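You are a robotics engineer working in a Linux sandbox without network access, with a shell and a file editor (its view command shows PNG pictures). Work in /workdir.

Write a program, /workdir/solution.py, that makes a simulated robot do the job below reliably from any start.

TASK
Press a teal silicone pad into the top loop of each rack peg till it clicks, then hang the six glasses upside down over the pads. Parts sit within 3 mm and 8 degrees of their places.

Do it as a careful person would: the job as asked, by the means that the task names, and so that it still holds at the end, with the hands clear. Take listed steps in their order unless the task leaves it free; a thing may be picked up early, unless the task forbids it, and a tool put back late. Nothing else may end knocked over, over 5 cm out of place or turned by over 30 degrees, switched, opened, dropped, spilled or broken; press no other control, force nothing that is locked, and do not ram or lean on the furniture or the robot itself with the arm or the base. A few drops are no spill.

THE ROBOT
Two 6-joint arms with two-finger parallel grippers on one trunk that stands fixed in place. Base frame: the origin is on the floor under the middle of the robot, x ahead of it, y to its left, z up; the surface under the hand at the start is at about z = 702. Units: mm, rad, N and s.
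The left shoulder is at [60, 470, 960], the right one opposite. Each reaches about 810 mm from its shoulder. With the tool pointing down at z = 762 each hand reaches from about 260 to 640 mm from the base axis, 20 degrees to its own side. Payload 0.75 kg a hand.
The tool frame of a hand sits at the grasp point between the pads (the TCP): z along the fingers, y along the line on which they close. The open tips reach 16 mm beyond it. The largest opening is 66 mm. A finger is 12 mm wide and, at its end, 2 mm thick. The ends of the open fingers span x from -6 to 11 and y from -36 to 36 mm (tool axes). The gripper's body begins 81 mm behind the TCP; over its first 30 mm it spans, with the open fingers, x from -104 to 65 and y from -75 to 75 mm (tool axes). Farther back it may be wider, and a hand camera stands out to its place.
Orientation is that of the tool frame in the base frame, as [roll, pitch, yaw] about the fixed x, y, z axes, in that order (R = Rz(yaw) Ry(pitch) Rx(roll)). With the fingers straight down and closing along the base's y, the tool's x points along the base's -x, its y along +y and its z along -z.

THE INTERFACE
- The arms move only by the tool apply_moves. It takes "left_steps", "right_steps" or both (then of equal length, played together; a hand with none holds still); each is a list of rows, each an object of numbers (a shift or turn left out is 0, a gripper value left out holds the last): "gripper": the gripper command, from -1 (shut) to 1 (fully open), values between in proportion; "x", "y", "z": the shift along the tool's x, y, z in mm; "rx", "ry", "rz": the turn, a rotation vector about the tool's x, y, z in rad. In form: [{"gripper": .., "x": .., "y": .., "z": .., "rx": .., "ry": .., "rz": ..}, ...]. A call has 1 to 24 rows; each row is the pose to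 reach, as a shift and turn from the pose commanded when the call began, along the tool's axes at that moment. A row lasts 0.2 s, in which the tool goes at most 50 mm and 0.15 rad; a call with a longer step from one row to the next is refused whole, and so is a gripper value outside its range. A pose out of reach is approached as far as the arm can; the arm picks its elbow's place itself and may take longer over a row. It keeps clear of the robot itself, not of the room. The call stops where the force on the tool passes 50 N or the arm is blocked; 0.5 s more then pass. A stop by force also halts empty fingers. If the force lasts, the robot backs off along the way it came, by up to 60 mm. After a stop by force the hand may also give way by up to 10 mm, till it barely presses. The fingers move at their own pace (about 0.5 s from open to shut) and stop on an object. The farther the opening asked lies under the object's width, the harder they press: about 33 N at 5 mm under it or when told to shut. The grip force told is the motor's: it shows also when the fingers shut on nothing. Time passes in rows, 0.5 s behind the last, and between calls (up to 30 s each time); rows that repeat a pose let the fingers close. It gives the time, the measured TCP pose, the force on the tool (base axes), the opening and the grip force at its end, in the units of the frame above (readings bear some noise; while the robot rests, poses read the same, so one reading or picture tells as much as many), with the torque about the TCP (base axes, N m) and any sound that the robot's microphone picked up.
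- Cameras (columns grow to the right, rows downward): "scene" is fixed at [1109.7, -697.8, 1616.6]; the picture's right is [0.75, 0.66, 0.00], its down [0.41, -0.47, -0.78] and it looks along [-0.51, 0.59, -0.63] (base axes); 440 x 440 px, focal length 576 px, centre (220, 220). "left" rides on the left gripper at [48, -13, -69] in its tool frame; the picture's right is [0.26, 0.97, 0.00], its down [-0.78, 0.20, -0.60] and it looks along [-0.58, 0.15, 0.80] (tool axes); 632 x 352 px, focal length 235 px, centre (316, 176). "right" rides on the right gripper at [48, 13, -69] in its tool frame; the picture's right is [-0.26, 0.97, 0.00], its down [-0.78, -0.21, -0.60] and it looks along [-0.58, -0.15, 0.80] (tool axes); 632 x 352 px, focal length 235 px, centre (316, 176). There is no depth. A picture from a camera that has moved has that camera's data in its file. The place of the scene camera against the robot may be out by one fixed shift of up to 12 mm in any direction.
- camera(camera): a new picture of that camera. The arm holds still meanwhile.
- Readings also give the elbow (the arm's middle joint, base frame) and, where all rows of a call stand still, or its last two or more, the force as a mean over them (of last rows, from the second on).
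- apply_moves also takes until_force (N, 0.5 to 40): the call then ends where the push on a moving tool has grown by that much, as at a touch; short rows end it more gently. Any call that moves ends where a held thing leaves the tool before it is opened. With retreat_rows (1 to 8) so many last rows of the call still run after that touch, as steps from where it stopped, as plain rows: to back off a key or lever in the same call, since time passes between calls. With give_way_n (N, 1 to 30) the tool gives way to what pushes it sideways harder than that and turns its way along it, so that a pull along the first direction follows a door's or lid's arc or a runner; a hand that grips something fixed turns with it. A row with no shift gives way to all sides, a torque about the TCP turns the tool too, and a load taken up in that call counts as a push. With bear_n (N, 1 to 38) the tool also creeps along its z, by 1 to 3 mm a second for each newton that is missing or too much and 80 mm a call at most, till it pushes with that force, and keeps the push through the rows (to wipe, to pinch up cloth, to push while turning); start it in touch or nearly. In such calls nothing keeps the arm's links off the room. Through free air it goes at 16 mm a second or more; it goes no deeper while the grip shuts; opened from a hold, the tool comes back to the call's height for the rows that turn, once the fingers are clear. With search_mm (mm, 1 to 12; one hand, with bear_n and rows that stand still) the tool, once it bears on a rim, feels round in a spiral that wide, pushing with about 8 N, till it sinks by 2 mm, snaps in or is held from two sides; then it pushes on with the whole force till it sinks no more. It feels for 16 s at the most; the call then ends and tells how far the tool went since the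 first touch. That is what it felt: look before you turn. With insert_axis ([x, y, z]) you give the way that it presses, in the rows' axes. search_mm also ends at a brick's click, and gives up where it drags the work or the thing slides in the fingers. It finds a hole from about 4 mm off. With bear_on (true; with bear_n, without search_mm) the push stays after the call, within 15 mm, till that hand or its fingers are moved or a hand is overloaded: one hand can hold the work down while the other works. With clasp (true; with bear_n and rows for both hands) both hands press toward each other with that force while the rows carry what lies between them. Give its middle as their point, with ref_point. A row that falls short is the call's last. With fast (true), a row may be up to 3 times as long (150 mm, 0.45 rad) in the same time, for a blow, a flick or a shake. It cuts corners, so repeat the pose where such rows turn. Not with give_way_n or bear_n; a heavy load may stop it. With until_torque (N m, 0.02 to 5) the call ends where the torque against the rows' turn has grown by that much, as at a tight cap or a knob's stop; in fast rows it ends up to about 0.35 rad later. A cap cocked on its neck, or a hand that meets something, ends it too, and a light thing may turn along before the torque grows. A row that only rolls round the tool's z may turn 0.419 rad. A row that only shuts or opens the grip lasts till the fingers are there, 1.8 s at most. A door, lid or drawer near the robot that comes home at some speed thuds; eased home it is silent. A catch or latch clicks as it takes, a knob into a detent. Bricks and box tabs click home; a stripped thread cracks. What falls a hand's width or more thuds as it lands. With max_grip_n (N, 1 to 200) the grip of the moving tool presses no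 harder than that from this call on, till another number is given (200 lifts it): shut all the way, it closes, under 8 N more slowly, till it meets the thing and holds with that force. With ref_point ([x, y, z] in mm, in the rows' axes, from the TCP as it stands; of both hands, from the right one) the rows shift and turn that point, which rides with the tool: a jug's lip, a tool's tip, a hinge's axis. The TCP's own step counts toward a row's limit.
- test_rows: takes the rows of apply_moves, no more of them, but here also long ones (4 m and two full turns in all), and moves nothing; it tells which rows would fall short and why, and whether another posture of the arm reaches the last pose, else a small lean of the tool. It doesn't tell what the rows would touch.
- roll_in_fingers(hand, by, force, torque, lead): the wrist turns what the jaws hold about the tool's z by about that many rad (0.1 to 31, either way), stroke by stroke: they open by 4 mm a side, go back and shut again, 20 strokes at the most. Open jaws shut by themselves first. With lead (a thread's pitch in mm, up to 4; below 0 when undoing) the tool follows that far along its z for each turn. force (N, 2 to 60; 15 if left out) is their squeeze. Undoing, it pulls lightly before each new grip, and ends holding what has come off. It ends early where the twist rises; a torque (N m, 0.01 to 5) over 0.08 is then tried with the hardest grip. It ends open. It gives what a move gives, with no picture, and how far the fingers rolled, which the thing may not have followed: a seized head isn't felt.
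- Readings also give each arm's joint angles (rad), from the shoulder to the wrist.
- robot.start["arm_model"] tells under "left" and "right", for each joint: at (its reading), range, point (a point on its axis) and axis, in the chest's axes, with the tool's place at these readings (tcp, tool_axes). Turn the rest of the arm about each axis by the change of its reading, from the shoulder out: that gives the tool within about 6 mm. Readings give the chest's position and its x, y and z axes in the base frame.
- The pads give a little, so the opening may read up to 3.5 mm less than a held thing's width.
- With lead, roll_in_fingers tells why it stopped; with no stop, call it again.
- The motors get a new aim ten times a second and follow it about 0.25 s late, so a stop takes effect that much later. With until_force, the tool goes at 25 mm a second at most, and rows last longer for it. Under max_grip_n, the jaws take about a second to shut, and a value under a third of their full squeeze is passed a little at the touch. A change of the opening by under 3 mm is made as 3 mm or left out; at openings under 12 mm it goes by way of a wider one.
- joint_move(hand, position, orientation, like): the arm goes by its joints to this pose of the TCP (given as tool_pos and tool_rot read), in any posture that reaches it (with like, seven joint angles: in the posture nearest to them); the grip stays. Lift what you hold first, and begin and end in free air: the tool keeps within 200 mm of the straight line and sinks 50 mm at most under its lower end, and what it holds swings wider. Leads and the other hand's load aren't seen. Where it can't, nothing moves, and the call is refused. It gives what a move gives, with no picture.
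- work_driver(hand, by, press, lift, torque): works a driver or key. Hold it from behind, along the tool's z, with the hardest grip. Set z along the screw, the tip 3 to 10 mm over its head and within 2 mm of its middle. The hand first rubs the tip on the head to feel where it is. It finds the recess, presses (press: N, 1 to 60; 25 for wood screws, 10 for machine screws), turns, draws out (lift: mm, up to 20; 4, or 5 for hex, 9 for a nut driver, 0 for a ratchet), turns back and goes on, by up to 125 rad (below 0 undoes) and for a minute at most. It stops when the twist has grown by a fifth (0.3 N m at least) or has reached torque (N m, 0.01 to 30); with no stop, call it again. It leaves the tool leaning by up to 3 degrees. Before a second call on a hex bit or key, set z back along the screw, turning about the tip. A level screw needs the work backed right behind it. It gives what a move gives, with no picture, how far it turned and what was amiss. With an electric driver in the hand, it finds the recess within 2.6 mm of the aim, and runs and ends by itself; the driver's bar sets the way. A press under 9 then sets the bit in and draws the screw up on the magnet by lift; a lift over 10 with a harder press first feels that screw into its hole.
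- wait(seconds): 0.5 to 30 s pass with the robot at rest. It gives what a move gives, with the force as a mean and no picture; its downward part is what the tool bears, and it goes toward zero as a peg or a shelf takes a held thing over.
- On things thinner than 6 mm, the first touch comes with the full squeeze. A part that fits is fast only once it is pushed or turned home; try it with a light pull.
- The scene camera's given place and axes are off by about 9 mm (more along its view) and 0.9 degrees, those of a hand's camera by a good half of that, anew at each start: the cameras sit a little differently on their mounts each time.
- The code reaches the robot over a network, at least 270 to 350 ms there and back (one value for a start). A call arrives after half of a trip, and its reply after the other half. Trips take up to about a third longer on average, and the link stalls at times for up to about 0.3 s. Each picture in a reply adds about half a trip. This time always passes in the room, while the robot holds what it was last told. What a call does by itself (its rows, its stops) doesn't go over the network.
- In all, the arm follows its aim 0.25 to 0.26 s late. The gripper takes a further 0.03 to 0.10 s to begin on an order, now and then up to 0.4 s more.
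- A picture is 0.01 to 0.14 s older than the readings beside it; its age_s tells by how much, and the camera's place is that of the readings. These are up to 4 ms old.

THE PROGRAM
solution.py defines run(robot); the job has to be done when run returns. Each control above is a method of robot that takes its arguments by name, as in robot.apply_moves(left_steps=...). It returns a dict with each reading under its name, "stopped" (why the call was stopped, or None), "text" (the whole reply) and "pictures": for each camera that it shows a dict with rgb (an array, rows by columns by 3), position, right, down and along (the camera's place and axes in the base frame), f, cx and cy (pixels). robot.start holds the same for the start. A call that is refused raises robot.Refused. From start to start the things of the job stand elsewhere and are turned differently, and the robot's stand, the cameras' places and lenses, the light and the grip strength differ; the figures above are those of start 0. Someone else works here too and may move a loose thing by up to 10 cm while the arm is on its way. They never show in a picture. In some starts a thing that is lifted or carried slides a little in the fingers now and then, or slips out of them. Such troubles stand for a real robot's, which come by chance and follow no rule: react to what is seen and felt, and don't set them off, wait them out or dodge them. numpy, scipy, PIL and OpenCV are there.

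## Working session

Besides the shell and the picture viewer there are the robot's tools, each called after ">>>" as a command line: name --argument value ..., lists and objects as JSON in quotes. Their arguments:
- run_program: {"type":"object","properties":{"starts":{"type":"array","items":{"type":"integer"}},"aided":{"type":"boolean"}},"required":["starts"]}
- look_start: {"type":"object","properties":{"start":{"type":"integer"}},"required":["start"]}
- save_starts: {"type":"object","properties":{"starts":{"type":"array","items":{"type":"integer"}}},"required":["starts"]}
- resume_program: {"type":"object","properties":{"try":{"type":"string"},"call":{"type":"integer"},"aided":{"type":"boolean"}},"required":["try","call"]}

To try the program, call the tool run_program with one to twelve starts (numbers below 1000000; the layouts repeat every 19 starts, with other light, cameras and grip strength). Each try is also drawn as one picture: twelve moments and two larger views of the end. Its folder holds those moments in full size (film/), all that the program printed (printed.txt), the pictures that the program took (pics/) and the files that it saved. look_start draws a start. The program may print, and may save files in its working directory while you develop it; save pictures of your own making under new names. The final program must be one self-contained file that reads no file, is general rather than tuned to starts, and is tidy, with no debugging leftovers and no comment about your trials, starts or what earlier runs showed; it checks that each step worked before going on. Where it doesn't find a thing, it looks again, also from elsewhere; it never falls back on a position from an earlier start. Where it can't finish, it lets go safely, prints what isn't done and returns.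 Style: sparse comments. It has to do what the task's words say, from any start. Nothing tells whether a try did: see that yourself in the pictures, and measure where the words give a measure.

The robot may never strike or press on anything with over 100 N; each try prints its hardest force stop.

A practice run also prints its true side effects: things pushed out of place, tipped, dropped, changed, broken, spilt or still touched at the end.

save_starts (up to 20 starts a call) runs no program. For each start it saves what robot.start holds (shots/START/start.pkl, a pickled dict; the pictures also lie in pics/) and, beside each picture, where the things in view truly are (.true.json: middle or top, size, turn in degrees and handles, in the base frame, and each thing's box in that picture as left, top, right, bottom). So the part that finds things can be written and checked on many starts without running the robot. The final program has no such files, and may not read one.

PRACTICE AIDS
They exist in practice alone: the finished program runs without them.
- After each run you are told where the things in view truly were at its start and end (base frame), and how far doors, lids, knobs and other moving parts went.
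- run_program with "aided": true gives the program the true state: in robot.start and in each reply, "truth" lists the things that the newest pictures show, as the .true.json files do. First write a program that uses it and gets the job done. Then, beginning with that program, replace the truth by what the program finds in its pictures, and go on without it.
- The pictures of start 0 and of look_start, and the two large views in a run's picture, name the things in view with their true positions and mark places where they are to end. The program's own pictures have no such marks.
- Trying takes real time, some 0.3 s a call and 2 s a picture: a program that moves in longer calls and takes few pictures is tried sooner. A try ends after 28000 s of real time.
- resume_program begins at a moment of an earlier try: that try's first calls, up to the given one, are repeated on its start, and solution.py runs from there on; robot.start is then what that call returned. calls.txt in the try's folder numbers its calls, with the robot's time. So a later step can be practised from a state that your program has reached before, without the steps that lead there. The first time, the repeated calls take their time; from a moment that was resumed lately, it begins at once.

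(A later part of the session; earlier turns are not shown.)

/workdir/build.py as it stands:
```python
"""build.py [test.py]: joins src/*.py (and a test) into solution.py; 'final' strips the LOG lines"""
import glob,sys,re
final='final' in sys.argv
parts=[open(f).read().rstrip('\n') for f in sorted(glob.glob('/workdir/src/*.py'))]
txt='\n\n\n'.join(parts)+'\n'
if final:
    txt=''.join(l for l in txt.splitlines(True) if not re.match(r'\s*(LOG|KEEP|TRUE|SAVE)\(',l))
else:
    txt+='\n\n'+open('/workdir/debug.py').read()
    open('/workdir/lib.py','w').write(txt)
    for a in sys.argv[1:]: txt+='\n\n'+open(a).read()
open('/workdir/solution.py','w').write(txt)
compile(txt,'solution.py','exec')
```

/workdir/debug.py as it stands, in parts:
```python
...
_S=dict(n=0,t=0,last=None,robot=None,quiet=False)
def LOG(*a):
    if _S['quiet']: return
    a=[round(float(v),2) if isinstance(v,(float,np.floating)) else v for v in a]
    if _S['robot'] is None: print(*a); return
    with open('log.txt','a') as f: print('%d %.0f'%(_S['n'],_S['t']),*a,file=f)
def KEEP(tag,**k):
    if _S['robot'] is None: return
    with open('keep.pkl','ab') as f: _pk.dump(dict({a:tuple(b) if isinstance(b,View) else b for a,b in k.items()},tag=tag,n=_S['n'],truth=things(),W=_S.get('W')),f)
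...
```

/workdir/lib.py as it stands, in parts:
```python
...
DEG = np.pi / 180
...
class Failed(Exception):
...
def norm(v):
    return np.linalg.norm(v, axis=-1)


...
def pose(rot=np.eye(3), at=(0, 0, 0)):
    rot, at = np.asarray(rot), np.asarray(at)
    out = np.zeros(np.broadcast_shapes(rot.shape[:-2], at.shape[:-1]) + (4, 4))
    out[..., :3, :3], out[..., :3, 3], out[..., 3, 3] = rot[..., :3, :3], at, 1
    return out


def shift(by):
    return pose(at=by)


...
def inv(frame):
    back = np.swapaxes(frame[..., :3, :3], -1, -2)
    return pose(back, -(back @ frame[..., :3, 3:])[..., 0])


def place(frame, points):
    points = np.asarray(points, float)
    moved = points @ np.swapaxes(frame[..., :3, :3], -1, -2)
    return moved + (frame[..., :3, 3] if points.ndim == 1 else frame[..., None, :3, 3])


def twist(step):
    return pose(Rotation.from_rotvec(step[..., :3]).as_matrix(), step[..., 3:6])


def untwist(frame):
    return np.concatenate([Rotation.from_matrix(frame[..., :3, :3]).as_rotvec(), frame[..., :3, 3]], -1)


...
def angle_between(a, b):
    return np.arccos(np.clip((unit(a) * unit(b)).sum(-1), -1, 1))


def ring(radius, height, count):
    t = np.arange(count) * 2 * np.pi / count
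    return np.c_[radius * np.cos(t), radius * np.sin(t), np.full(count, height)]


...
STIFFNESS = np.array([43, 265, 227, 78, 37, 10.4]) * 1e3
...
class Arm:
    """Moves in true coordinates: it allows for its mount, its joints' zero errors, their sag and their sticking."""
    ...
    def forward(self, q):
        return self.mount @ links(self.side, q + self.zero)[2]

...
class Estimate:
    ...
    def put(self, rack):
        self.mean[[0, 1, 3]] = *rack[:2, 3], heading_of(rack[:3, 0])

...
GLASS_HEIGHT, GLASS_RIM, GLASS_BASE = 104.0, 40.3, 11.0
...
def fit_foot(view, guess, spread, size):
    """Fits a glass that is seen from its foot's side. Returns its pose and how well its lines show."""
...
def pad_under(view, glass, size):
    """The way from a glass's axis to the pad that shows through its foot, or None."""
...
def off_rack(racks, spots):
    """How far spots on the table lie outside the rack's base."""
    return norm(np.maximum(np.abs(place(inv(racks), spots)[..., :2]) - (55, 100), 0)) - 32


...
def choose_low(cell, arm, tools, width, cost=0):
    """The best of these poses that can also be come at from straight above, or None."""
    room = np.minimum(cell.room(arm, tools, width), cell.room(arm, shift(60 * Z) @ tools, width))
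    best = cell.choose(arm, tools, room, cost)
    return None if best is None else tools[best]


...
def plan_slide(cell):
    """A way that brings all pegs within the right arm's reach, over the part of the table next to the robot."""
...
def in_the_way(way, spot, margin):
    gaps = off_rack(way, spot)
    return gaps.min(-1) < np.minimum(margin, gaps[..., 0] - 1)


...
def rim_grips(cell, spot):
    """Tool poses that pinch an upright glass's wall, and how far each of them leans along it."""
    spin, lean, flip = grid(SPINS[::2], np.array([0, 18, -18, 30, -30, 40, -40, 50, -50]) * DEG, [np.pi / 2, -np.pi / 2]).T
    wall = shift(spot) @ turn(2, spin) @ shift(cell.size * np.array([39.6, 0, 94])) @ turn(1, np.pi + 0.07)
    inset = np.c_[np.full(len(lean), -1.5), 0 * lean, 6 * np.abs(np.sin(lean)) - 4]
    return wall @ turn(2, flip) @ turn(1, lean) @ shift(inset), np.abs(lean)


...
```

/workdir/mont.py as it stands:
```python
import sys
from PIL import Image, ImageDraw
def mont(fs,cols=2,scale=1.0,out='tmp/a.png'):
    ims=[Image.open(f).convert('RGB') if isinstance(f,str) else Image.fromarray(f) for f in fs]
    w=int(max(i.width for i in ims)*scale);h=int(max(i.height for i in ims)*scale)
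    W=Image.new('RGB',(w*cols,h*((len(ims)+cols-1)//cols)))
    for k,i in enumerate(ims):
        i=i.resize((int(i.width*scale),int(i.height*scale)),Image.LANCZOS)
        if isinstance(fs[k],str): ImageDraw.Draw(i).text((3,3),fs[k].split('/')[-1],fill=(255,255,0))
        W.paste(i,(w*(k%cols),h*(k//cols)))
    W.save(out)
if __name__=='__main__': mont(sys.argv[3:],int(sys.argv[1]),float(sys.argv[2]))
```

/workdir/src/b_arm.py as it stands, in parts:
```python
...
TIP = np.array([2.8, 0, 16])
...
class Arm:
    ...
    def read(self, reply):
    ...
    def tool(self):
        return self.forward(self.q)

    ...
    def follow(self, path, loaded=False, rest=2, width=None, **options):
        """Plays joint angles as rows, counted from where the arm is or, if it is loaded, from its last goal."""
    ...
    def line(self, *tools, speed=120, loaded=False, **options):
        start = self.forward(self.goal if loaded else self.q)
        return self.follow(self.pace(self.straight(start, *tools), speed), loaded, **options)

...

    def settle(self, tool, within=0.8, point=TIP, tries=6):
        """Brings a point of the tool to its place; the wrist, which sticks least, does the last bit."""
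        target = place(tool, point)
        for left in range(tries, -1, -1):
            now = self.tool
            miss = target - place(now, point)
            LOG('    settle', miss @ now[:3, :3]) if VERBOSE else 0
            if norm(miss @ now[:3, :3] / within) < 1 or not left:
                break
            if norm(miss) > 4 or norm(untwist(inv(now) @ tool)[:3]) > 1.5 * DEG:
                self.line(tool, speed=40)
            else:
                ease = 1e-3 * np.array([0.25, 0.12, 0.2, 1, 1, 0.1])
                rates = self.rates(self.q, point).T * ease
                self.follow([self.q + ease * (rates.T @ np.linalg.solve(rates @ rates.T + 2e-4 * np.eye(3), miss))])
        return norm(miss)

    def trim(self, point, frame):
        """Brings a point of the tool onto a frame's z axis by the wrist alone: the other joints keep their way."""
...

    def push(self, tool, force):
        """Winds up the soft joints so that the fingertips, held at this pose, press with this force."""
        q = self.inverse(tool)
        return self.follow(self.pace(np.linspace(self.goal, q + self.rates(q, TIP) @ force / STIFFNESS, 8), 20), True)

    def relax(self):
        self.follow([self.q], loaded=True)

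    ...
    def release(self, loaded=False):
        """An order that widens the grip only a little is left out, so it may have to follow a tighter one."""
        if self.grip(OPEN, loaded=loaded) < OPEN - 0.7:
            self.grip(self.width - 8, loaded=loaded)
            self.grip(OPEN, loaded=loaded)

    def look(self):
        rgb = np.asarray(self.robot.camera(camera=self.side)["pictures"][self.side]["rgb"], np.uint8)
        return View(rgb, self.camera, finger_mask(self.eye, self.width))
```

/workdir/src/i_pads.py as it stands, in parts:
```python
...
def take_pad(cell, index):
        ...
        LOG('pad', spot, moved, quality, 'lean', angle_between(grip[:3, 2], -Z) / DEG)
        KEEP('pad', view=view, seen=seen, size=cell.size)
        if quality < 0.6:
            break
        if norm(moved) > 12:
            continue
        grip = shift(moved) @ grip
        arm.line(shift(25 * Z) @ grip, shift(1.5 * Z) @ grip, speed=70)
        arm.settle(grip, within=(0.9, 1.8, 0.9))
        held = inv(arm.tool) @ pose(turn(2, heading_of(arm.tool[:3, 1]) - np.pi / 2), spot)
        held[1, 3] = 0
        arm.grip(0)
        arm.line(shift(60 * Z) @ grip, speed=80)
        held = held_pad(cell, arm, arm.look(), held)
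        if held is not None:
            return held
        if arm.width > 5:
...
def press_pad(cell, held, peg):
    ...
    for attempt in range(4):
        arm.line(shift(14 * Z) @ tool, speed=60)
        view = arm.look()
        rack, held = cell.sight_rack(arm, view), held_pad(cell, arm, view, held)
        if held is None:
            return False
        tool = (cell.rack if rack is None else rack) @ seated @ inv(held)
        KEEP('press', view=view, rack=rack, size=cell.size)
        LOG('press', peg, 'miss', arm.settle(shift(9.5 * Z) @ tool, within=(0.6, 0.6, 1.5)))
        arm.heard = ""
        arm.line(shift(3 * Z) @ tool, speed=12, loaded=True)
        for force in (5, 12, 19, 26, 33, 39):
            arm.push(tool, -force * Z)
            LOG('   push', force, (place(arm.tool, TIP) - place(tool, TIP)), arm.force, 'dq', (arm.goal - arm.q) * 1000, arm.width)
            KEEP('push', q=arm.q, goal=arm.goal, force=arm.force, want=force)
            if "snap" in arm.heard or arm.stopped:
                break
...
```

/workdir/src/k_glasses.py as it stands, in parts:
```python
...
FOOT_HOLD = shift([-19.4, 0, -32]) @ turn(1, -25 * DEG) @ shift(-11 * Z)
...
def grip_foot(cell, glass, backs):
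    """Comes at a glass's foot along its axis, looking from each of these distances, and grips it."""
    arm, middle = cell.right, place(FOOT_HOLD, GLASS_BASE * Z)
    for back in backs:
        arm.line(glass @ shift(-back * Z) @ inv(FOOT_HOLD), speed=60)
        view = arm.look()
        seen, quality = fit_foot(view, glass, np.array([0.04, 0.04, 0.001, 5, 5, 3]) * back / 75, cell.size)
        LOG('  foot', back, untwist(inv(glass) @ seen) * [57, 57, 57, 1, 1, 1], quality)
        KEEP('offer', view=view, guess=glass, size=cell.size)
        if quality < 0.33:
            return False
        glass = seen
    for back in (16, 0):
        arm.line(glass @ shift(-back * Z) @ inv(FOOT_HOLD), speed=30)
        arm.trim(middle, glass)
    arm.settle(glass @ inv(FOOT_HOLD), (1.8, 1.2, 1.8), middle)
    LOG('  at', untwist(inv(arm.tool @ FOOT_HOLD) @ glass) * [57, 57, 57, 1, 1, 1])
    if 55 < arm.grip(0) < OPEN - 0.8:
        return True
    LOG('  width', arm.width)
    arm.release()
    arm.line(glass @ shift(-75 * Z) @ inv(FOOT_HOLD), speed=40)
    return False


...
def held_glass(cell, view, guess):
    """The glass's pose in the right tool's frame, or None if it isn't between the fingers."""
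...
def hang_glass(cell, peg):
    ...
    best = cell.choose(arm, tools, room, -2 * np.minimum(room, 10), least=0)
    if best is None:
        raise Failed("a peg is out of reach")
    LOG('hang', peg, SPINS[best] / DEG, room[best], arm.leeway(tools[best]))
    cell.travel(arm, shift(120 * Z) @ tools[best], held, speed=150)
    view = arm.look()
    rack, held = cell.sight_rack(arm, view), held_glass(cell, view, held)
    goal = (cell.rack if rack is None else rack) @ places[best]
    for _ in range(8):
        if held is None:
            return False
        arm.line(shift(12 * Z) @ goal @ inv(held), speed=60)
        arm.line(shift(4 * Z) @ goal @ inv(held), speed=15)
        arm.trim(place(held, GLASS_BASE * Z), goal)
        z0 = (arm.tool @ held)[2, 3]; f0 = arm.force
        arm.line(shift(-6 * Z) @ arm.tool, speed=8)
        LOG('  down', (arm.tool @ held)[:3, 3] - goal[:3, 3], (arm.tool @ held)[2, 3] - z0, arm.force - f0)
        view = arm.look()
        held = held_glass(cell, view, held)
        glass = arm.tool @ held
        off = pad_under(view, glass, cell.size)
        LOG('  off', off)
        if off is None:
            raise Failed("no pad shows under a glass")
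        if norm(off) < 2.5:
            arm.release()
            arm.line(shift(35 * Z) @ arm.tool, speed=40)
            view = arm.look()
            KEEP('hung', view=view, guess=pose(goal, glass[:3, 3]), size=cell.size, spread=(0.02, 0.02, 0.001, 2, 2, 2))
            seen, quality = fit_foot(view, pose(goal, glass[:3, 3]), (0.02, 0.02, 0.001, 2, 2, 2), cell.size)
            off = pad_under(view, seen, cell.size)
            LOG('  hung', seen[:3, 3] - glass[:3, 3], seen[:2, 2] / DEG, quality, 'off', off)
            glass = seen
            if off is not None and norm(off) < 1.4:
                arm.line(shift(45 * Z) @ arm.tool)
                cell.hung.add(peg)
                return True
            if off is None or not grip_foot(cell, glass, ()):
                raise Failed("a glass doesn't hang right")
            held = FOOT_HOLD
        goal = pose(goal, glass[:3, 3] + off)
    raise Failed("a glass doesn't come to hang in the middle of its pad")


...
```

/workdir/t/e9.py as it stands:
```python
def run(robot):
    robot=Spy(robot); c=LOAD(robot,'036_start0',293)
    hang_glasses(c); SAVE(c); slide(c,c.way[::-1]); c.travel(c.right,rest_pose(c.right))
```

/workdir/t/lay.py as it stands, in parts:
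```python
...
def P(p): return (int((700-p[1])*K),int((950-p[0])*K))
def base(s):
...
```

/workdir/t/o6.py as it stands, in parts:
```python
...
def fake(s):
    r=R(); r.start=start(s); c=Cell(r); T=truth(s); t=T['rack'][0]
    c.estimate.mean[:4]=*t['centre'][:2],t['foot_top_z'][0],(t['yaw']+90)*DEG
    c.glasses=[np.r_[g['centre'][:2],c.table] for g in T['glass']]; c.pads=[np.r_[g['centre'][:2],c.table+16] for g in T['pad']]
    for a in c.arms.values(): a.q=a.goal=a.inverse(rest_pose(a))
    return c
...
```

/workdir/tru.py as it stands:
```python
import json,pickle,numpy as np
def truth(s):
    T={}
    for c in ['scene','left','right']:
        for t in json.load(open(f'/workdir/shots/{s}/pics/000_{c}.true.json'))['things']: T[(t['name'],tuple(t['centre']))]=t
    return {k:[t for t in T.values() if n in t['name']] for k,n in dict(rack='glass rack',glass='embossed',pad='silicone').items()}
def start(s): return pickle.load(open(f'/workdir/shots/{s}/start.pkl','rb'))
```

```bash
cd /workdir && cat > t/tr.py <<'E'
import sys,pickle; sys.path.insert(0,'/workdir')
from lib import *
def trace(d):
    out=[]
    with open('/workdir/runs/'+d+'/trace.pkl','rb') as f:
        while True:
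            try: out.append(pickle.load(f))
            except EOFError: return out
class R: pass
def state(r,side='right'):
    o=R(); o.start=r; a=Arm(o,side); T=a.tool; Ts=a.forward(a.q+1e-5*np.eye(6))
    J=np.c_[(Ts[:,:3,3]-T[:3,3])/1e-5,untwist(inv(T)@Ts)[:,:3]@T[:3,:3].T/1e-5]
    return a.q,J@np.r_[r[side+'_force'],1000*np.array(r[side+'_torque'])]
if __name__=='__main__':
    np.set_printoptions(precision=1)
    Tr=trace(sys.argv[1]); q0=None
    for n,kw,r in Tr:
        q,tau=state(r)
        if n==2: q0=q
        if 49<=n<=70 or 95<=n<=116: print(n,1000*(q-q0),'cmd',1000*(q-q0-tau/STIFFNESS))
E
python t/tr.py 043_start0
```

```text
49 [  0.7  22.1  30.9  -2.8 -13.2  -4. ] cmd [19.8 27.1 48.6 -8.2 79.5 -1. ]
50 [  0.7  22.1  30.9  -2.8 -13.2  -4. ] cmd [19.1 26.  47.7 -6.8 77.8  0.7]
51 [  0.6  23.6  28.2  -2.7 -11.2  -3.3] cmd [ 8.7 21.5 35.2 -4.1 44.8 -3.6]
52 [ 0.7 23.5 28.  -3.4 -4.9 -4. ] cmd [ -2.8  15.8  20.7   0.2 -17.2   3. ]
53 [ 0.3 23.1 13.5 -2.1 -1.1 -0.2] cmd [13.6 25.1 22.4 -1.9 48.3  0.4]
54 [ 0.3 23.6 12.5 -2.1 -0.7 -0.1] cmd [-0.2 20.6 13.4 -2.2 18.  -8.5]
55 [ 0.3 23.1 13.5 -2.1 -1.1 -0.2] cmd [ 3.5 18.  11.2  0.9  8.7 -6.9]
56 [ 0.9 24.3  9.5 -1.7 -4.3 -1.7] cmd [ 11.7  21.5  12.3   0.7  26.3 -10.2]
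57 [ 1.  24.   4.3 -1.2  0.5 -1.4] cmd [  6.6  15.8  -3.3   5.1 -10.9  -5.4]
58 [ 0.6 22.8  6.5 -2.8 -8.6 -2.2] cmd [-1.6 18.7  7.  -2.9 11.8  4.5]
59 [ 1.1 25.8 -1.1 -3.1 -2.6 -0.1] cmd [-8.6 18.7 -6.9 -1.7 -8.1  4.9]
60 [ 1.  23.6 -7.1 -1.6 -1.  -0.3] cmd [  3.3  16.2 -14.4   4.2 -16.2  -8.3]
61 [ 0.9 24.8 -9.5 -1.5 -4.9 -2.3] cmd [ 25.2  26.7   3.4  -1.7  72.1 -10.8]
62 [  0.7  21.6   3.3  -1.4 -12.4  -3.9] cmd [24.4 24.4 18.4 -2.7 74.4  2.2]
63 [ 0.7 21.3  6.6 -1.8 -9.2 -2.7] cmd [ 7.8 19.6 13.1 -3.5 42.7 -9.4]
64 [ 0.7 20.9  7.4 -1.5 -6.  -2.8] cmd [ 2.  18.1 10.6 -3.2 29.  -2.9]
65 [ 0.6 20.6 10.1 -2.1 -9.2 -3.4] cmd [ 27.5  23.   23.   -3.2  65.  -10.9]
66 [ 0.4 20.7  8.4 -2.8 -1.5 -3.4] cmd [15.6 21.  14.6 -1.1 36.5  3. ]
67 [ 0.5 22.3 18.4 -2.6 -8.5 -2.6] cmd [19.8 25.5 33.7 -5.2 77.3 -0.7]
68 [ 0.5 20.9 24.2 -3.6 -9.3 -4. ] cmd [ 9.  17.5 28.1 -3.1 32.7 -5.6]
69 [  0.5  19.8  28.4  -2.9 -10.6  -3.5] cmd [14.1 18.6 35.1 -3.6 39.7 -9.4]
70 [ 0.3 20.7 26.8 -4.9 -1.6 -4.6] cmd [ 1.  20.5 29.9 -5.8 19.1 -2.1]
95 [-1.4 22.4  9.  -3.3  5.3 -3. ] cmd [15.  20.4 11.8 -1.1 33.7  6.8]
96 [-1.4 22.4  9.  -3.3  5.3 -3. ] cmd [ 4.3 20.3 12.9 -3.6 41.5  5.9]
97 [-1.4 22.4  9.  -3.3  5.3 -3. ] cmd [ 8.8 21.3 13.3 -2.8 39.9  6.5]
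98 [-1.4 22.4  9.  -3.3  5.3 -3. ] cmd [ 8.3 21.7 12.6 -3.1 33.6  4.1]
99 [-1.7 19.7 16.9 -2.7 -2.2 -3.6] cmd [-2.6 15.1 15.4 -1.1  8.9  0.8]
100 [-1.7 19.7 16.9 -2.7 -2.2 -3.6] cmd [-3.7 16.8 17.2 -3.1 12.3  1.5]
101 [-1.1 20.5 13.1 -2.  -9.5 -3.2] cmd [10.2 21.9 22.5 -2.5 46.6 -4.6]
102 [-1.1 20.5 13.1 -2.  -9.5 -3.2] cmd [17.1 21.8 20.5 -0.7 33.3 -3. ]
103 [-1.3 20.5 11.  -1.3 -3.  -3.1] cmd [-15.5  12.9   1.2   2.4 -32.3  -0.6]
104 [-1.2 19.6 12.7 -1.4 -9.9 -3.2] cmd [-2.3 17.7 14.1 -0.6  5.6  4.4]
105 [-1.6 21.   8.3 -1.5 -6.9 -1.9] cmd [-15.5  15.1  -0.5   1.4 -37.7   3.8]
106 [ -1.6  21.2   8.1  -3.3 -18.8  -0.7] cmd [10.6 19.9 10.3 -1.3  3.2  2.8]
107 [ -1.7  21.1  10.2  -3.1 -20.   -0.2] cmd [20.1 23.4 23.8 -4.6 58.8 -1.6]
108 [ -1.7  21.   10.   -3.1 -19.8  -0.1] cmd [23.9 24.6 25.1 -4.9 62.8  1. ]
109 [ -1.7  21.   10.   -3.1 -19.8  -0.1] cmd [28.9 24.6 25.3 -4.2 63.7  1. ]
110 [-1.4 22.1  7.7 -4.8 -8.   0.5] cmd [ 4.7 17.5  6.7 -1.8  6.9  5.3]
111 [-1.4 21.6  8.6 -4.8 -8.4  0.4] cmd [ 7.5 22.9 19.  -7.4 54.1  4.7]
112 [-1.3 22.3  8.2 -4.7 -7.7  0.7] cmd [28.7 26.5 23.3 -6.3 73.2 -4.3]
113 [ -1.   17.1  22.4  -4.2 -13.8  -0. ] cmd [21.7 20.9 38.7 -7.4 75.5 -1.6]
114 [ -0.9  17.8  20.8  -4.4 -10.    0.7] cmd [21.6 20.1 33.2 -5.1 61.8  2. ]
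115 [ -0.9  17.8  20.8  -4.4 -10.    0.7] cmd [27.  17.2 31.2 -2.3 61.7  4.2]
116 [-1.5 17.  22.7 -4.5 -1.8 -0.6] cmd [ 5.7 16.1 28.7 -4.3 40.5 -2.3]
```

```bash
cd /workdir && cat > t/tr2.py <<'E'
import sys; sys.path.insert(0,'/workdir/t')
from tr import *
np.set_printoptions(precision=1)
Tr=trace(sys.argv[1]); C=None
for n,kw,r in Tr:
    T=pose(Rotation.from_euler('xyz',r['right_tool_rot']).as_matrix(),r['right_tool_pos'])
    if n==2: C=T0=T
    if n>2:
        s=kw['right_steps'][-1]; C=C@twist(np.array([s[k] for k in ('rx','ry','rz','x','y','z')]))
    if 72<=n<=116:
        f=lambda A:(A[:3,3]-T0[:3,3],1000*Rotation.from_matrix(A[:3,:3]@T0[:3,:3].T).as_rotvec())
        print(n,*f(C),'|',*f(T), r['right_tool_pos'])
E
python t/tr2.py 043_start0 | sed 's/  */ /g'
```

```text
72 [-0.8 2.1 0.8] [10.9 4.8 -1.6] | [ -2.6 0.4 -12.3] [-4.2 22. 2.9] [501.1, -197.0, 883.0]
73 [-0.8 2.1 0.8] [10.9 4.8 -1.6] | [ -2.6 0.4 -12.3] [-4.2 22. 2.9] [501.1, -197.0, 883.0]
74 [-0.6 1.7 0.7] [ 8.7 3.9 -1.3] | [ -2.6 0.4 -12.3] [-4.2 22. 2.9] [501.1, -197.0, 883.0]
75 [-0.5 1.2 0.5] [ 6.5 2.9 -1. ] | [ -2.6 0.4 -12.3] [-4.2 22. 2.9] [501.1, -197.0, 883.0]
76 [-0.3 0.8 0.3] [ 4.3 1.9 -0.6] | [ -1.7 -0.4 -12.5] [-3.1 20.3 -1.9] [502.0, -197.8, 882.8]
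77 [-0.2 0.4 0.2] [ 2.2 1. -0.3] | [ -2.3 -0.7 -14. ] [-4.5 23.4 0.4] [501.4, -198.1, 881.3]
78 [ 0. -0. -0.] [ 0. 0. -0.] | [ -1.8 -2.3 -14.4] [-10.6 20. 1. ] [501.9, -199.7, 880.9]
79 [ 0.2 -0.4 -0.2] [-2.2 -1. 0.3] | [ -2.1 -2.5 -14.7] [-12.2 20.9 1.9] [501.6, -199.9, 880.6]
80 [ 0.3 -0.8 -0.3] [-4.3 -1.9 0.6] | [ -2.1 -2.6 -14.8] [-12.2 20.9 0.9] [501.6, -200.0, 880.5]
81 [ 0.5 -1.3 -0.5] [-6.5 -2.9 1. ] | [ -2.2 -3.7 -15. ] [-18.4 21. 2.4] [501.5, -201.1, 880.3]
82 [ 0.6 -1.7 -0.6] [-8.7 -3.9 1.3] | [ -2.3 -3.9 -15. ] [-19.9 21.9 3.2] [501.4, -201.3, 880.3]
83 [ 0.8 -2.1 -0.8] [-10.9 -4.8 1.6] | [ -2.3 -3.9 -15. ] [-19.9 21.9 3.2] [501.4, -201.3, 880.3]
84 [ 0.6 -1.7 -0.6] [-8.7 -3.9 1.3] | [ -2.3 -3.9 -14.9] [-19.9 21.9 3.2] [501.4, -201.3, 880.4]
85 [ 0.5 -1.3 -0.5] [-6.5 -2.9 1. ] | [ -2. -4. -14.3] [-19.7 20.6 5.8] [501.7, -201.4, 881.0]
86 [ 0.3 -0.8 -0.3] [-4.3 -1.9 0.6] | [ -1.3 -3.4 -14.6] [-17.1 17.9 3.1] [502.4, -200.8, 880.7]
87 [ 0.2 -0.4 -0.2] [-2.2 -1. 0.3] | [ -0.9 -3.2 -15. ] [-15.7 14.8 0.8] [502.8, -200.6, 880.3]
88 [-0. 0. -0.] [ 0. 0. -0.] | [ -0.9 -3.2 -15. ] [-15.7 14.8 0.8] [502.8, -200.6, 880.3]
89 [-0.2 0.4 0.2] [ 2.2 1. -0.3] | [ -2.9 -2.5 -13.8] [-12.5 25.7 3.2] [500.8, -199.9, 881.5]
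90 [-0.3 0.8 0.3] [ 4.3 1.9 -0.6] | [ -2.3 -2.2 -14.2] [-11.7 21.8 0.9] [501.4, -199.6, 881.1]
91 [-0.5 1.2 0.5] [ 6.5 2.9 -1. ] | [ -2.3 -2.2 -14.2] [-11.7 21.8 0.9] [501.4, -199.6, 881.1]
92 [-0.6 1.7 0.7] [ 8.7 3.9 -1.3] | [ -2.3 -0.8 -13.7] [-5. 22.5 0.3] [501.4, -198.2, 881.6]
93 [-0.8 2.1 0.8] [10.9 4.8 -1.6] | [ -2.3 -0.8 -13.7] [-5. 22.5 0.3] [501.4, -198.2, 881.6]
94 [-0. 0. -0.] [0. 0. 0.] | [ -2.2 -2.3 -14.2] [-12.2 20.9 0.9] [501.5, -199.7, 881.1]
95 [-2.1 -1. 0.6] [-4.1 10.5 4.1] | [ -3.6 -3.1 -13.7] [-16.2 30.1 4.8] [500.1, -200.5, 881.6]
96 [-2.1 -1. 0.6] [-4.1 10.5 4.1] | [ -3.6 -3.1 -13.7] [-16.2 30.1 4.8] [500.1, -200.5, 881.6]
97 [-1.7 -0.8 0.5] [-3.2 8.4 3.3] | [ -3.6 -3.1 -13.7] [-16.2 30.1 4.8] [500.1, -200.5, 881.6]
98 [-1.2 -0.6 0.4] [-2.4 6.3 2.5] | [ -3.6 -3.1 -13.7] [-16.2 30.1 4.8] [500.1, -200.5, 881.6]
99 [-0.8 -0.4 0.2] [-1.6 4.2 1.7] | [ -3.7 -3.1 -14.6] [-14.6 29.3 1.9] [500.0, -200.5, 880.7]
100 [-0.4 -0.2 0.1] [-0.8 2.1 0.8] | [ -3.7 -3.1 -14.6] [-14.6 29.3 1.9] [500.0, -200.5, 880.7]
101 [-0. -0. 0.] [ 0. 0. -0.] | [ -1.9 -1.8 -14.4] [-10.6 20. 0. ] [501.8, -199.2, 880.9]
102 [ 0.4 0.2 -0.1] [ 0.8 -2.1 -0.8] | [ -1.9 -1.8 -14.4] [-10.6 20. 0. ] [501.8, -199.2, 880.9]
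103 [ 0.8 0.4 -0.2] [ 1.6 -4.2 -1.7] | [ -2.6 -2.1 -13.5] [-10.9 24.8 1.3] [501.1, -199.5, 881.8]
104 [ 1.3 0.6 -0.3] [ 2.4 -6.3 -2.5] | [ -1.7 -1.6 -13.8] [-9. 19.1 -0.8] [502.0, -199.0, 881.5]
105 [ 1.7 0.8 -0.5] [ 3.2 -8.4 -3.3] | [ -1.3 -1.7 -13.3] [-9. 19.1 -0.8] [502.4, -199.1, 882.0]
106 [ 2.1 1. -0.6] [ 4.1 -10.5 -4.1] | [ 0.9 -1. -14.1] [-8.1 8.1 -5.9] [504.6, -198.4, 881.2]
107 [ 1.7 0.8 -0.5] [ 3.2 -8.4 -3.3] | [ 0.7 -1.1 -14.6] [-8.1 8.1 -7.9] [504.4, -198.5, 880.7]
108 [ 1.3 0.6 -0.3] [ 2.4 -6.3 -2.5] | [ 0.7 -1.1 -14.5] [-8.1 8.1 -7.9] [504.4, -198.5, 880.8]
109 [ 0.8 0.4 -0.2] [ 1.6 -4.2 -1.7] | [ 0.7 -1.1 -14.5] [-8.1 8.1 -7.9] [504.4, -198.5, 880.8]
110 [ 0.4 0.2 -0.1] [ 0.8 -2.1 -0.8] | [ -0.9 -2.1 -14. ] [-13.6 18.3 -3.2] [502.8, -199.5, 881.3]
111 [-0. -0. 0.] [0. 0. 0.] | [ -1. -2.1 -14. ] [-13.6 18.3 -3.2] [502.7, -199.5, 881.3]
112 [-0.4 -0.2 0.1] [-0.8 2.1 0.8] | [ -1.1 -2.1 -14.2] [-13.6 18.3 -3.2] [502.6, -199.5, 881.1]
113 [-0.8 -0.4 0.2] [-1.6 4.2 1.7] | [ -2.7 -2.5 -15.3] [-14.4 22.3 -4.9] [501.0, -199.9, 880.0]
114 [-1.2 -0.6 0.4] [-2.4 6.3 2.5] | [ -3.1 -2.7 -15.1] [-16.5 25.9 -4.1] [500.6, -200.1, 880.2]
115 [-1.7 -0.8 0.5] [-3.2 8.4 3.3] | [ -3.1 -2.7 -15.1] [-16.5 25.9 -4.1] [500.6, -200.1, 880.2]
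116 [-2.1 -1. 0.6] [-4.1 10.5 4.1] | [ -4.7 -3.8 -14.7] [-18.7 32.9 -0.5] [499.0, -201.2, 880.6]
```

```bash
cd /workdir && python - <<'E'
s=open('src/b_arm.py').read()
s=s[:s.index("    def settle(")]+'''    def settle(self, tool, within, part=shift(TIP)):
        """Brings a part of the tool to its place, within so much along its axes. The wrist, which sticks least,
        does the last bit."""
        target, ease = (tool @ part)[:3, 3], 1e-3 * np.array([0.25, 0.12, 0.2, 1, 1, 0.1])
        for slack in np.linspace(1, 2.2, 13):
            now = self.tool @ part
            miss = target - now[:3, 3]
            if norm(miss @ now[:3, :3] / within) < slack:
                break
            if norm(miss) > 4 or norm(untwist(inv(self.tool) @ tool)[:3]) > 1.5 * DEG:
                self.line(tool, speed=40)
            else:
                rates = self.rates(self.q, part[:3, 3]) * ease[:, None]
                self.follow([self.q + ease * (rates @ np.linalg.solve(rates.T @ rates + 2e-4 * np.eye(3), miss))])
        LOG('    settle', round((slack - 1) * 10), miss @ now[:3, :3]) if slack > 1.65 else 0

    def lower(self, tool, beyond=12):
        """Goes down toward a pose till the load rests on something. Tells whether it does."""
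        self.line(shift(12 * Z) @ tool, speed=70)
        for depth in range(1, beyond + 6, 2):
            if not self.line(shift(-depth * Z) @ tool, speed=15, loaded=True) or self.tool[2, 3] > tool[2, 3] - depth + 4:
                return True
        return False

'''+s[s.index("    def push("):]
open('src/b_arm.py','w').write(s)

s=open('src/i_pads.py').read()
s=s.replace("LOG('press', peg, 'miss', arm.settle(shift(9.5 * Z) @ tool, within=(0.6, 0.6, 1.5)))","arm.settle(shift(9.5 * Z) @ tool, (0.6, 0.6, 1.5))")
s=s.replace("within=(0.9, 1.8, 0.9)","(0.9, 1.8, 0.9)")
open('src/i_pads.py','w').write(s)

s=open('src/k_glasses.py').read()
s=s.replace("place(FOOT_HOLD, GLASS_BASE * Z)","FOOT_HOLD @ shift(GLASS_BASE * Z)")
s=s.replace('''        arm.trim(middle, glass)
    arm.settle(glass @ inv(FOOT_HOLD), (1.8, 1.2, 1.8), middle)
''','''        arm.settle(glass @ shift(-back * Z) @ inv(FOOT_HOLD), (1.6, 1, 1.6 + back / 8), middle)
''')
s=s[:s.index("    for _ in range(8):\n        if held is None")]+'''    if held is None:
        return False
    arm.lower(goal @ inv(held))
    LOG('  down', (arm.tool @ held)[:3, 3] - goal[:3, 3], (arm.forward(arm.goal) @ held)[2, 3] - goal[2, 3], arm.force)
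    view = arm.look()
    held = held_glass(cell, view, held)
    glass = arm.tool @ held
    off = pad_under(view, glass, cell.size)
    LOG('  off', off)
    arm.relax()
    for good in (1.5, 1.6, 1.8, 2, 2.2, 2.5):
        if off is None:
            raise Failed("no pad shows under a glass")
        goal = pose(goal, glass[:3, 3] + off)
        arm.line(shift(3 * Z) @ arm.tool, speed=20)
        arm.settle(shift(1.8 * Z) @ goal @ inv(held), (0.6, 0.6, 1), held @ shift(GLASS_BASE * Z))
        glass = pose(goal, place(arm.tool @ held, 1.8 * Z))
        arm.release()
        arm.line(shift(35 * Z) @ arm.tool, speed=40)
        view = arm.look()
        KEEP('hung', view=view, guess=glass, size=cell.size, spread=(0.02, 0.02, 0.001, 2, 2, 2))
        seen, quality = fit_foot(view, glass, (0.02, 0.02, 0.001, 2, 2, 2), cell.size)
        off = pad_under(view, seen, cell.size)
        LOG('  hung', glass[:3, 3] - goal[:3, 3], seen[:3, 3] - glass[:3, 3], seen[:2, 2] / DEG, quality, 'off', off)
        glass = seen
        if off is not None and norm(off) < good:
            arm.line(shift(45 * Z) @ arm.tool)
            cell.hung.add(peg)
            return True
        if not grip_foot(cell, glass, ()):
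            raise Failed("a glass doesn't hang right")
        held = held_glass(cell, arm.look(), FOOT_HOLD)
'''+s[s.index('''    raise Failed("a glass doesn't come to hang'''):]
open('src/k_glasses.py','w').write(s)
E
python build.py t/e9.py
```

```text
(no output)
```

>>> resume_program --try "036_start0" --call 293 --aided true

```text
start 0: the program crashed; ended at 714 s after 51 calls; force stops 0; side effects: drip tray was pushed out of place; picture: runs/044_start0/film.png
truly, at the start (base frame, mm): embossed glass middle [382.0, 405.0, 754.0], turned -75.0 degrees; embossed glass middle [507.0, 433.0, 754.0], turned -70.0 degrees; embossed glass middle [414.0, 233.0, 754.0], turned -18.0 degrees; embossed glass middle [552.0, 224.0, 754.0], turned 31.0 degrees; embossed glass middle [694.0, 382.0, 754.0], turned 76.0 degrees; embossed glass middle [756.0, 221.0, 754.0], turned -162.0 degrees; silicone pad middle [433.0, -37.0, 709.0], turned 77.0 degrees; silicone pad middle [472.0, -287.0, 709.0], turned -97.0 degrees; silicone pad middle [320.0, -17.0, 709.0], turned -104.0 degrees; silicone pad middle [406.0, -137.0, 709.0], turned 27.0 degrees; silicone pad middle [473.0, -222.0, 709.0], turned 86.0 degrees; silicone pad middle [531.0, -302.0, 709.0], turned -85.0 degrees; glass rack middle [574.0, 17.0, 816.0], turned -85.0 degrees; drip tray middle [574.0, 17.0, 709.0], turned -85.0 degrees; folded paper middle [580.0, -283.0, 707.0], its own corners [[577.0, -220.0, 714.0], [576.0, -346.0, 702.0], [583.0, -346.0, 702.0], [583.0, -220.0, 714.0]], 100% lying open
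truly, at the end (base frame, mm): embossed glass middle [441.0, -267.0, 836.0], turned -145.0 degrees; embossed glass middle [507.0, 433.0, 754.0], turned -70.0 degrees; embossed glass middle [443.0, 263.0, 754.0], turned -29.0 degrees; embossed glass middle [552.0, 224.0, 754.0], turned 31.0 degrees; embossed glass middle [694.0, 382.0, 754.0], turned 76.0 degrees; embossed glass middle [756.0, 221.0, 754.0], turned -162.0 degrees; silicone pad middle [283.0, -289.0, 871.0], turned -145.0 degrees; silicone pad middle [396.0, -349.0, 871.0], turned -25.0 degrees; silicone pad middle [485.0, -183.0, 871.0], turned -157.0 degrees; silicone pad middle [372.0, -123.0, 871.0], turned 28.0 degrees; silicone pad middle [327.0, -207.0, 871.0], turned 84.0 degrees; glass rack middle [388.0, -229.0, 816.0], turned -118.0 degrees; drip tray middle [386.0, -229.0, 709.0], turned -118.0 degrees; crisp box middle [517.0, -528.0, 724.0], turned -106.0 degrees
truly, parts that move: left table drawer slides from 0 (shut) to 440 (open) mm: 33.8 at the start, 33.8 to 33.8 on the way, 33.8 at the end
Traceback (most recent call last):
  File "solution.py", line 1502, in run
    hang_glasses(c); SAVE(c); slide(c,c.way[::-1]); c.travel(c.right,rest_pose(c.right))
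    ~~~~~~~~~~~~^^^
  File "solution.py", line 1434, in hang_glasses
    raise Failed("a glass was lost")
<run_path>.Failed: a glass was lost
```

```bash
cd /workdir && ./L | grep -v "detour\|true embossed\|foot 70\|foot 35\| held "
```

```text
/workdir/runs/044_start0
297 609 glass [379.5 406. 700.98] [(([0. , 0. , 0.16]), 0.47)] lean 4.01
301 618 pinch 2.6
301 618 handover 300.0 60.0 430.0 110.0 30.0 0.44 [0.89 -0.33 1.68 0.36 0.87 -2.05] [0.9 0.74 1.08 1.94 1.59 -0.69]
303 628 offered 2.6
307 635 foot 100 [-2.01 0.28 0. -1.1 -0.42 0.07] 0.57
314 648 at [0.33 0.01 0.07 -0.07 0.52 -0.28]
317 654 hang 1 -180.0 19.18 0.68
325 679 down [-1.04 1.7 1.52] -3.0 [1.2 -0.5 5.7]
326 679 off [0.13 -0.99 0. ]
335 693 hung [0.3 -0.44 0.7 ] [1.31 -0.72 -0.35] [-0.21 0.06] 0.54 off [-0.32 -0.23 0. ]
339 702 glass [412.5 235. 700.98] [(([0. , 0. , 0.18]), 0.5)] lean 4.01
343 712 pinch 2.6
343 712 handover 300.0 60.0 430.0 110.0 30.0 0.43 [0.89 -0.33 1.69 0.37 0.87 -2.03] [0.9 0.74 1.08 1.95 1.6 -0.66]
344 714 offered 0.0
  File "solution.py", line 1434, in hang_glasses
    raise Failed("a glass was lost")
<run_path>.Failed: a glass was lost
```

```bash
cd /workdir && grep -h '!' runs/044_start0/log.txt; cat > t/o9.py <<'E'
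import sys; sys.path.insert(0,'/workdir/t')
from o6 import *
ims=[]; lib._S['quiet']=True
for s in range(19):
    c=fake(s); way=plan_slide(c); im=base(s); out=np.vstack([ring(32,0,16)[i*4:i*4+5]+np.multiply(q,(55,100,0)) for i,q in enumerate(((1,1,0),(-1,1,0),(-1,-1,0),(1,-1,0)))])
    for w in way[[7,11,15]]: cv2.polylines(im,[np.array([P(b) for b in place(w,out)])],True,(200,150,0))
    L=[]
    for p in list(c.glasses):
        keep=c.glasses; c.glasses=[]; T,lean=rim_grips(c,p); c.estimate.put(way[-1]); g=choose_low(c,c.left,T,30,50*lean); c.glasses=keep; L.append(None if g is None else round(angle_between(g[:3,2],-Z)/DEG))
    print(s,[(round(off_rack(way,g)[0]),round(off_rack(way,g).min())) for g in c.glasses if in_the_way(way,g,60)],L)
    ims.append(im)
from mont import mont
mont(ims,4)
E
python t/o9.py
```

```text
344 714   ! stopped in row 6 (left hand): the held thing left the tool; the commanded pose is now the measured one None
0 [] [4, 4, 4, 4, 4, 50]
1 [] [4, 4, 4, 4, 18, 40]
2 [(68, 49)] [4, 4, 4, 4, 4, 4]
3 [] [4, 4, 4, 4, 4, 18]
4 [] [4, 4, 4, 4, 4, 4]
5 [] [4, 4, 4, 4, 4, 18]
6 [] [4, 4, 4, 4, 4, 50]
7 [] [4, 4, 4, 4, 4, 4]
8 [] [4, 4, 4, 4, 30, 4]
9 [] [4, 4, 4, 4, 40, 40]
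10 [] [4, 4, 4, 4, 4, 4]
11 [] [4, 4, 4, 4, 30, 4]
12 [] [4, 4, 4, 4, 4, 40]
13 [] [4, 4, 4, 4, 4, 18]
14 [] [4, 4, 4, 4, 4, 40]
15 [] [4, 4, 4, 4, 4, 18]
16 [] [4, 4, 4, 4, 4, 30]
17 [(87, 45)] [4, 4, 4, 4, 18, 40]
18 [(79, 57)] [4, 4, 4, 18, 18, 4]
```

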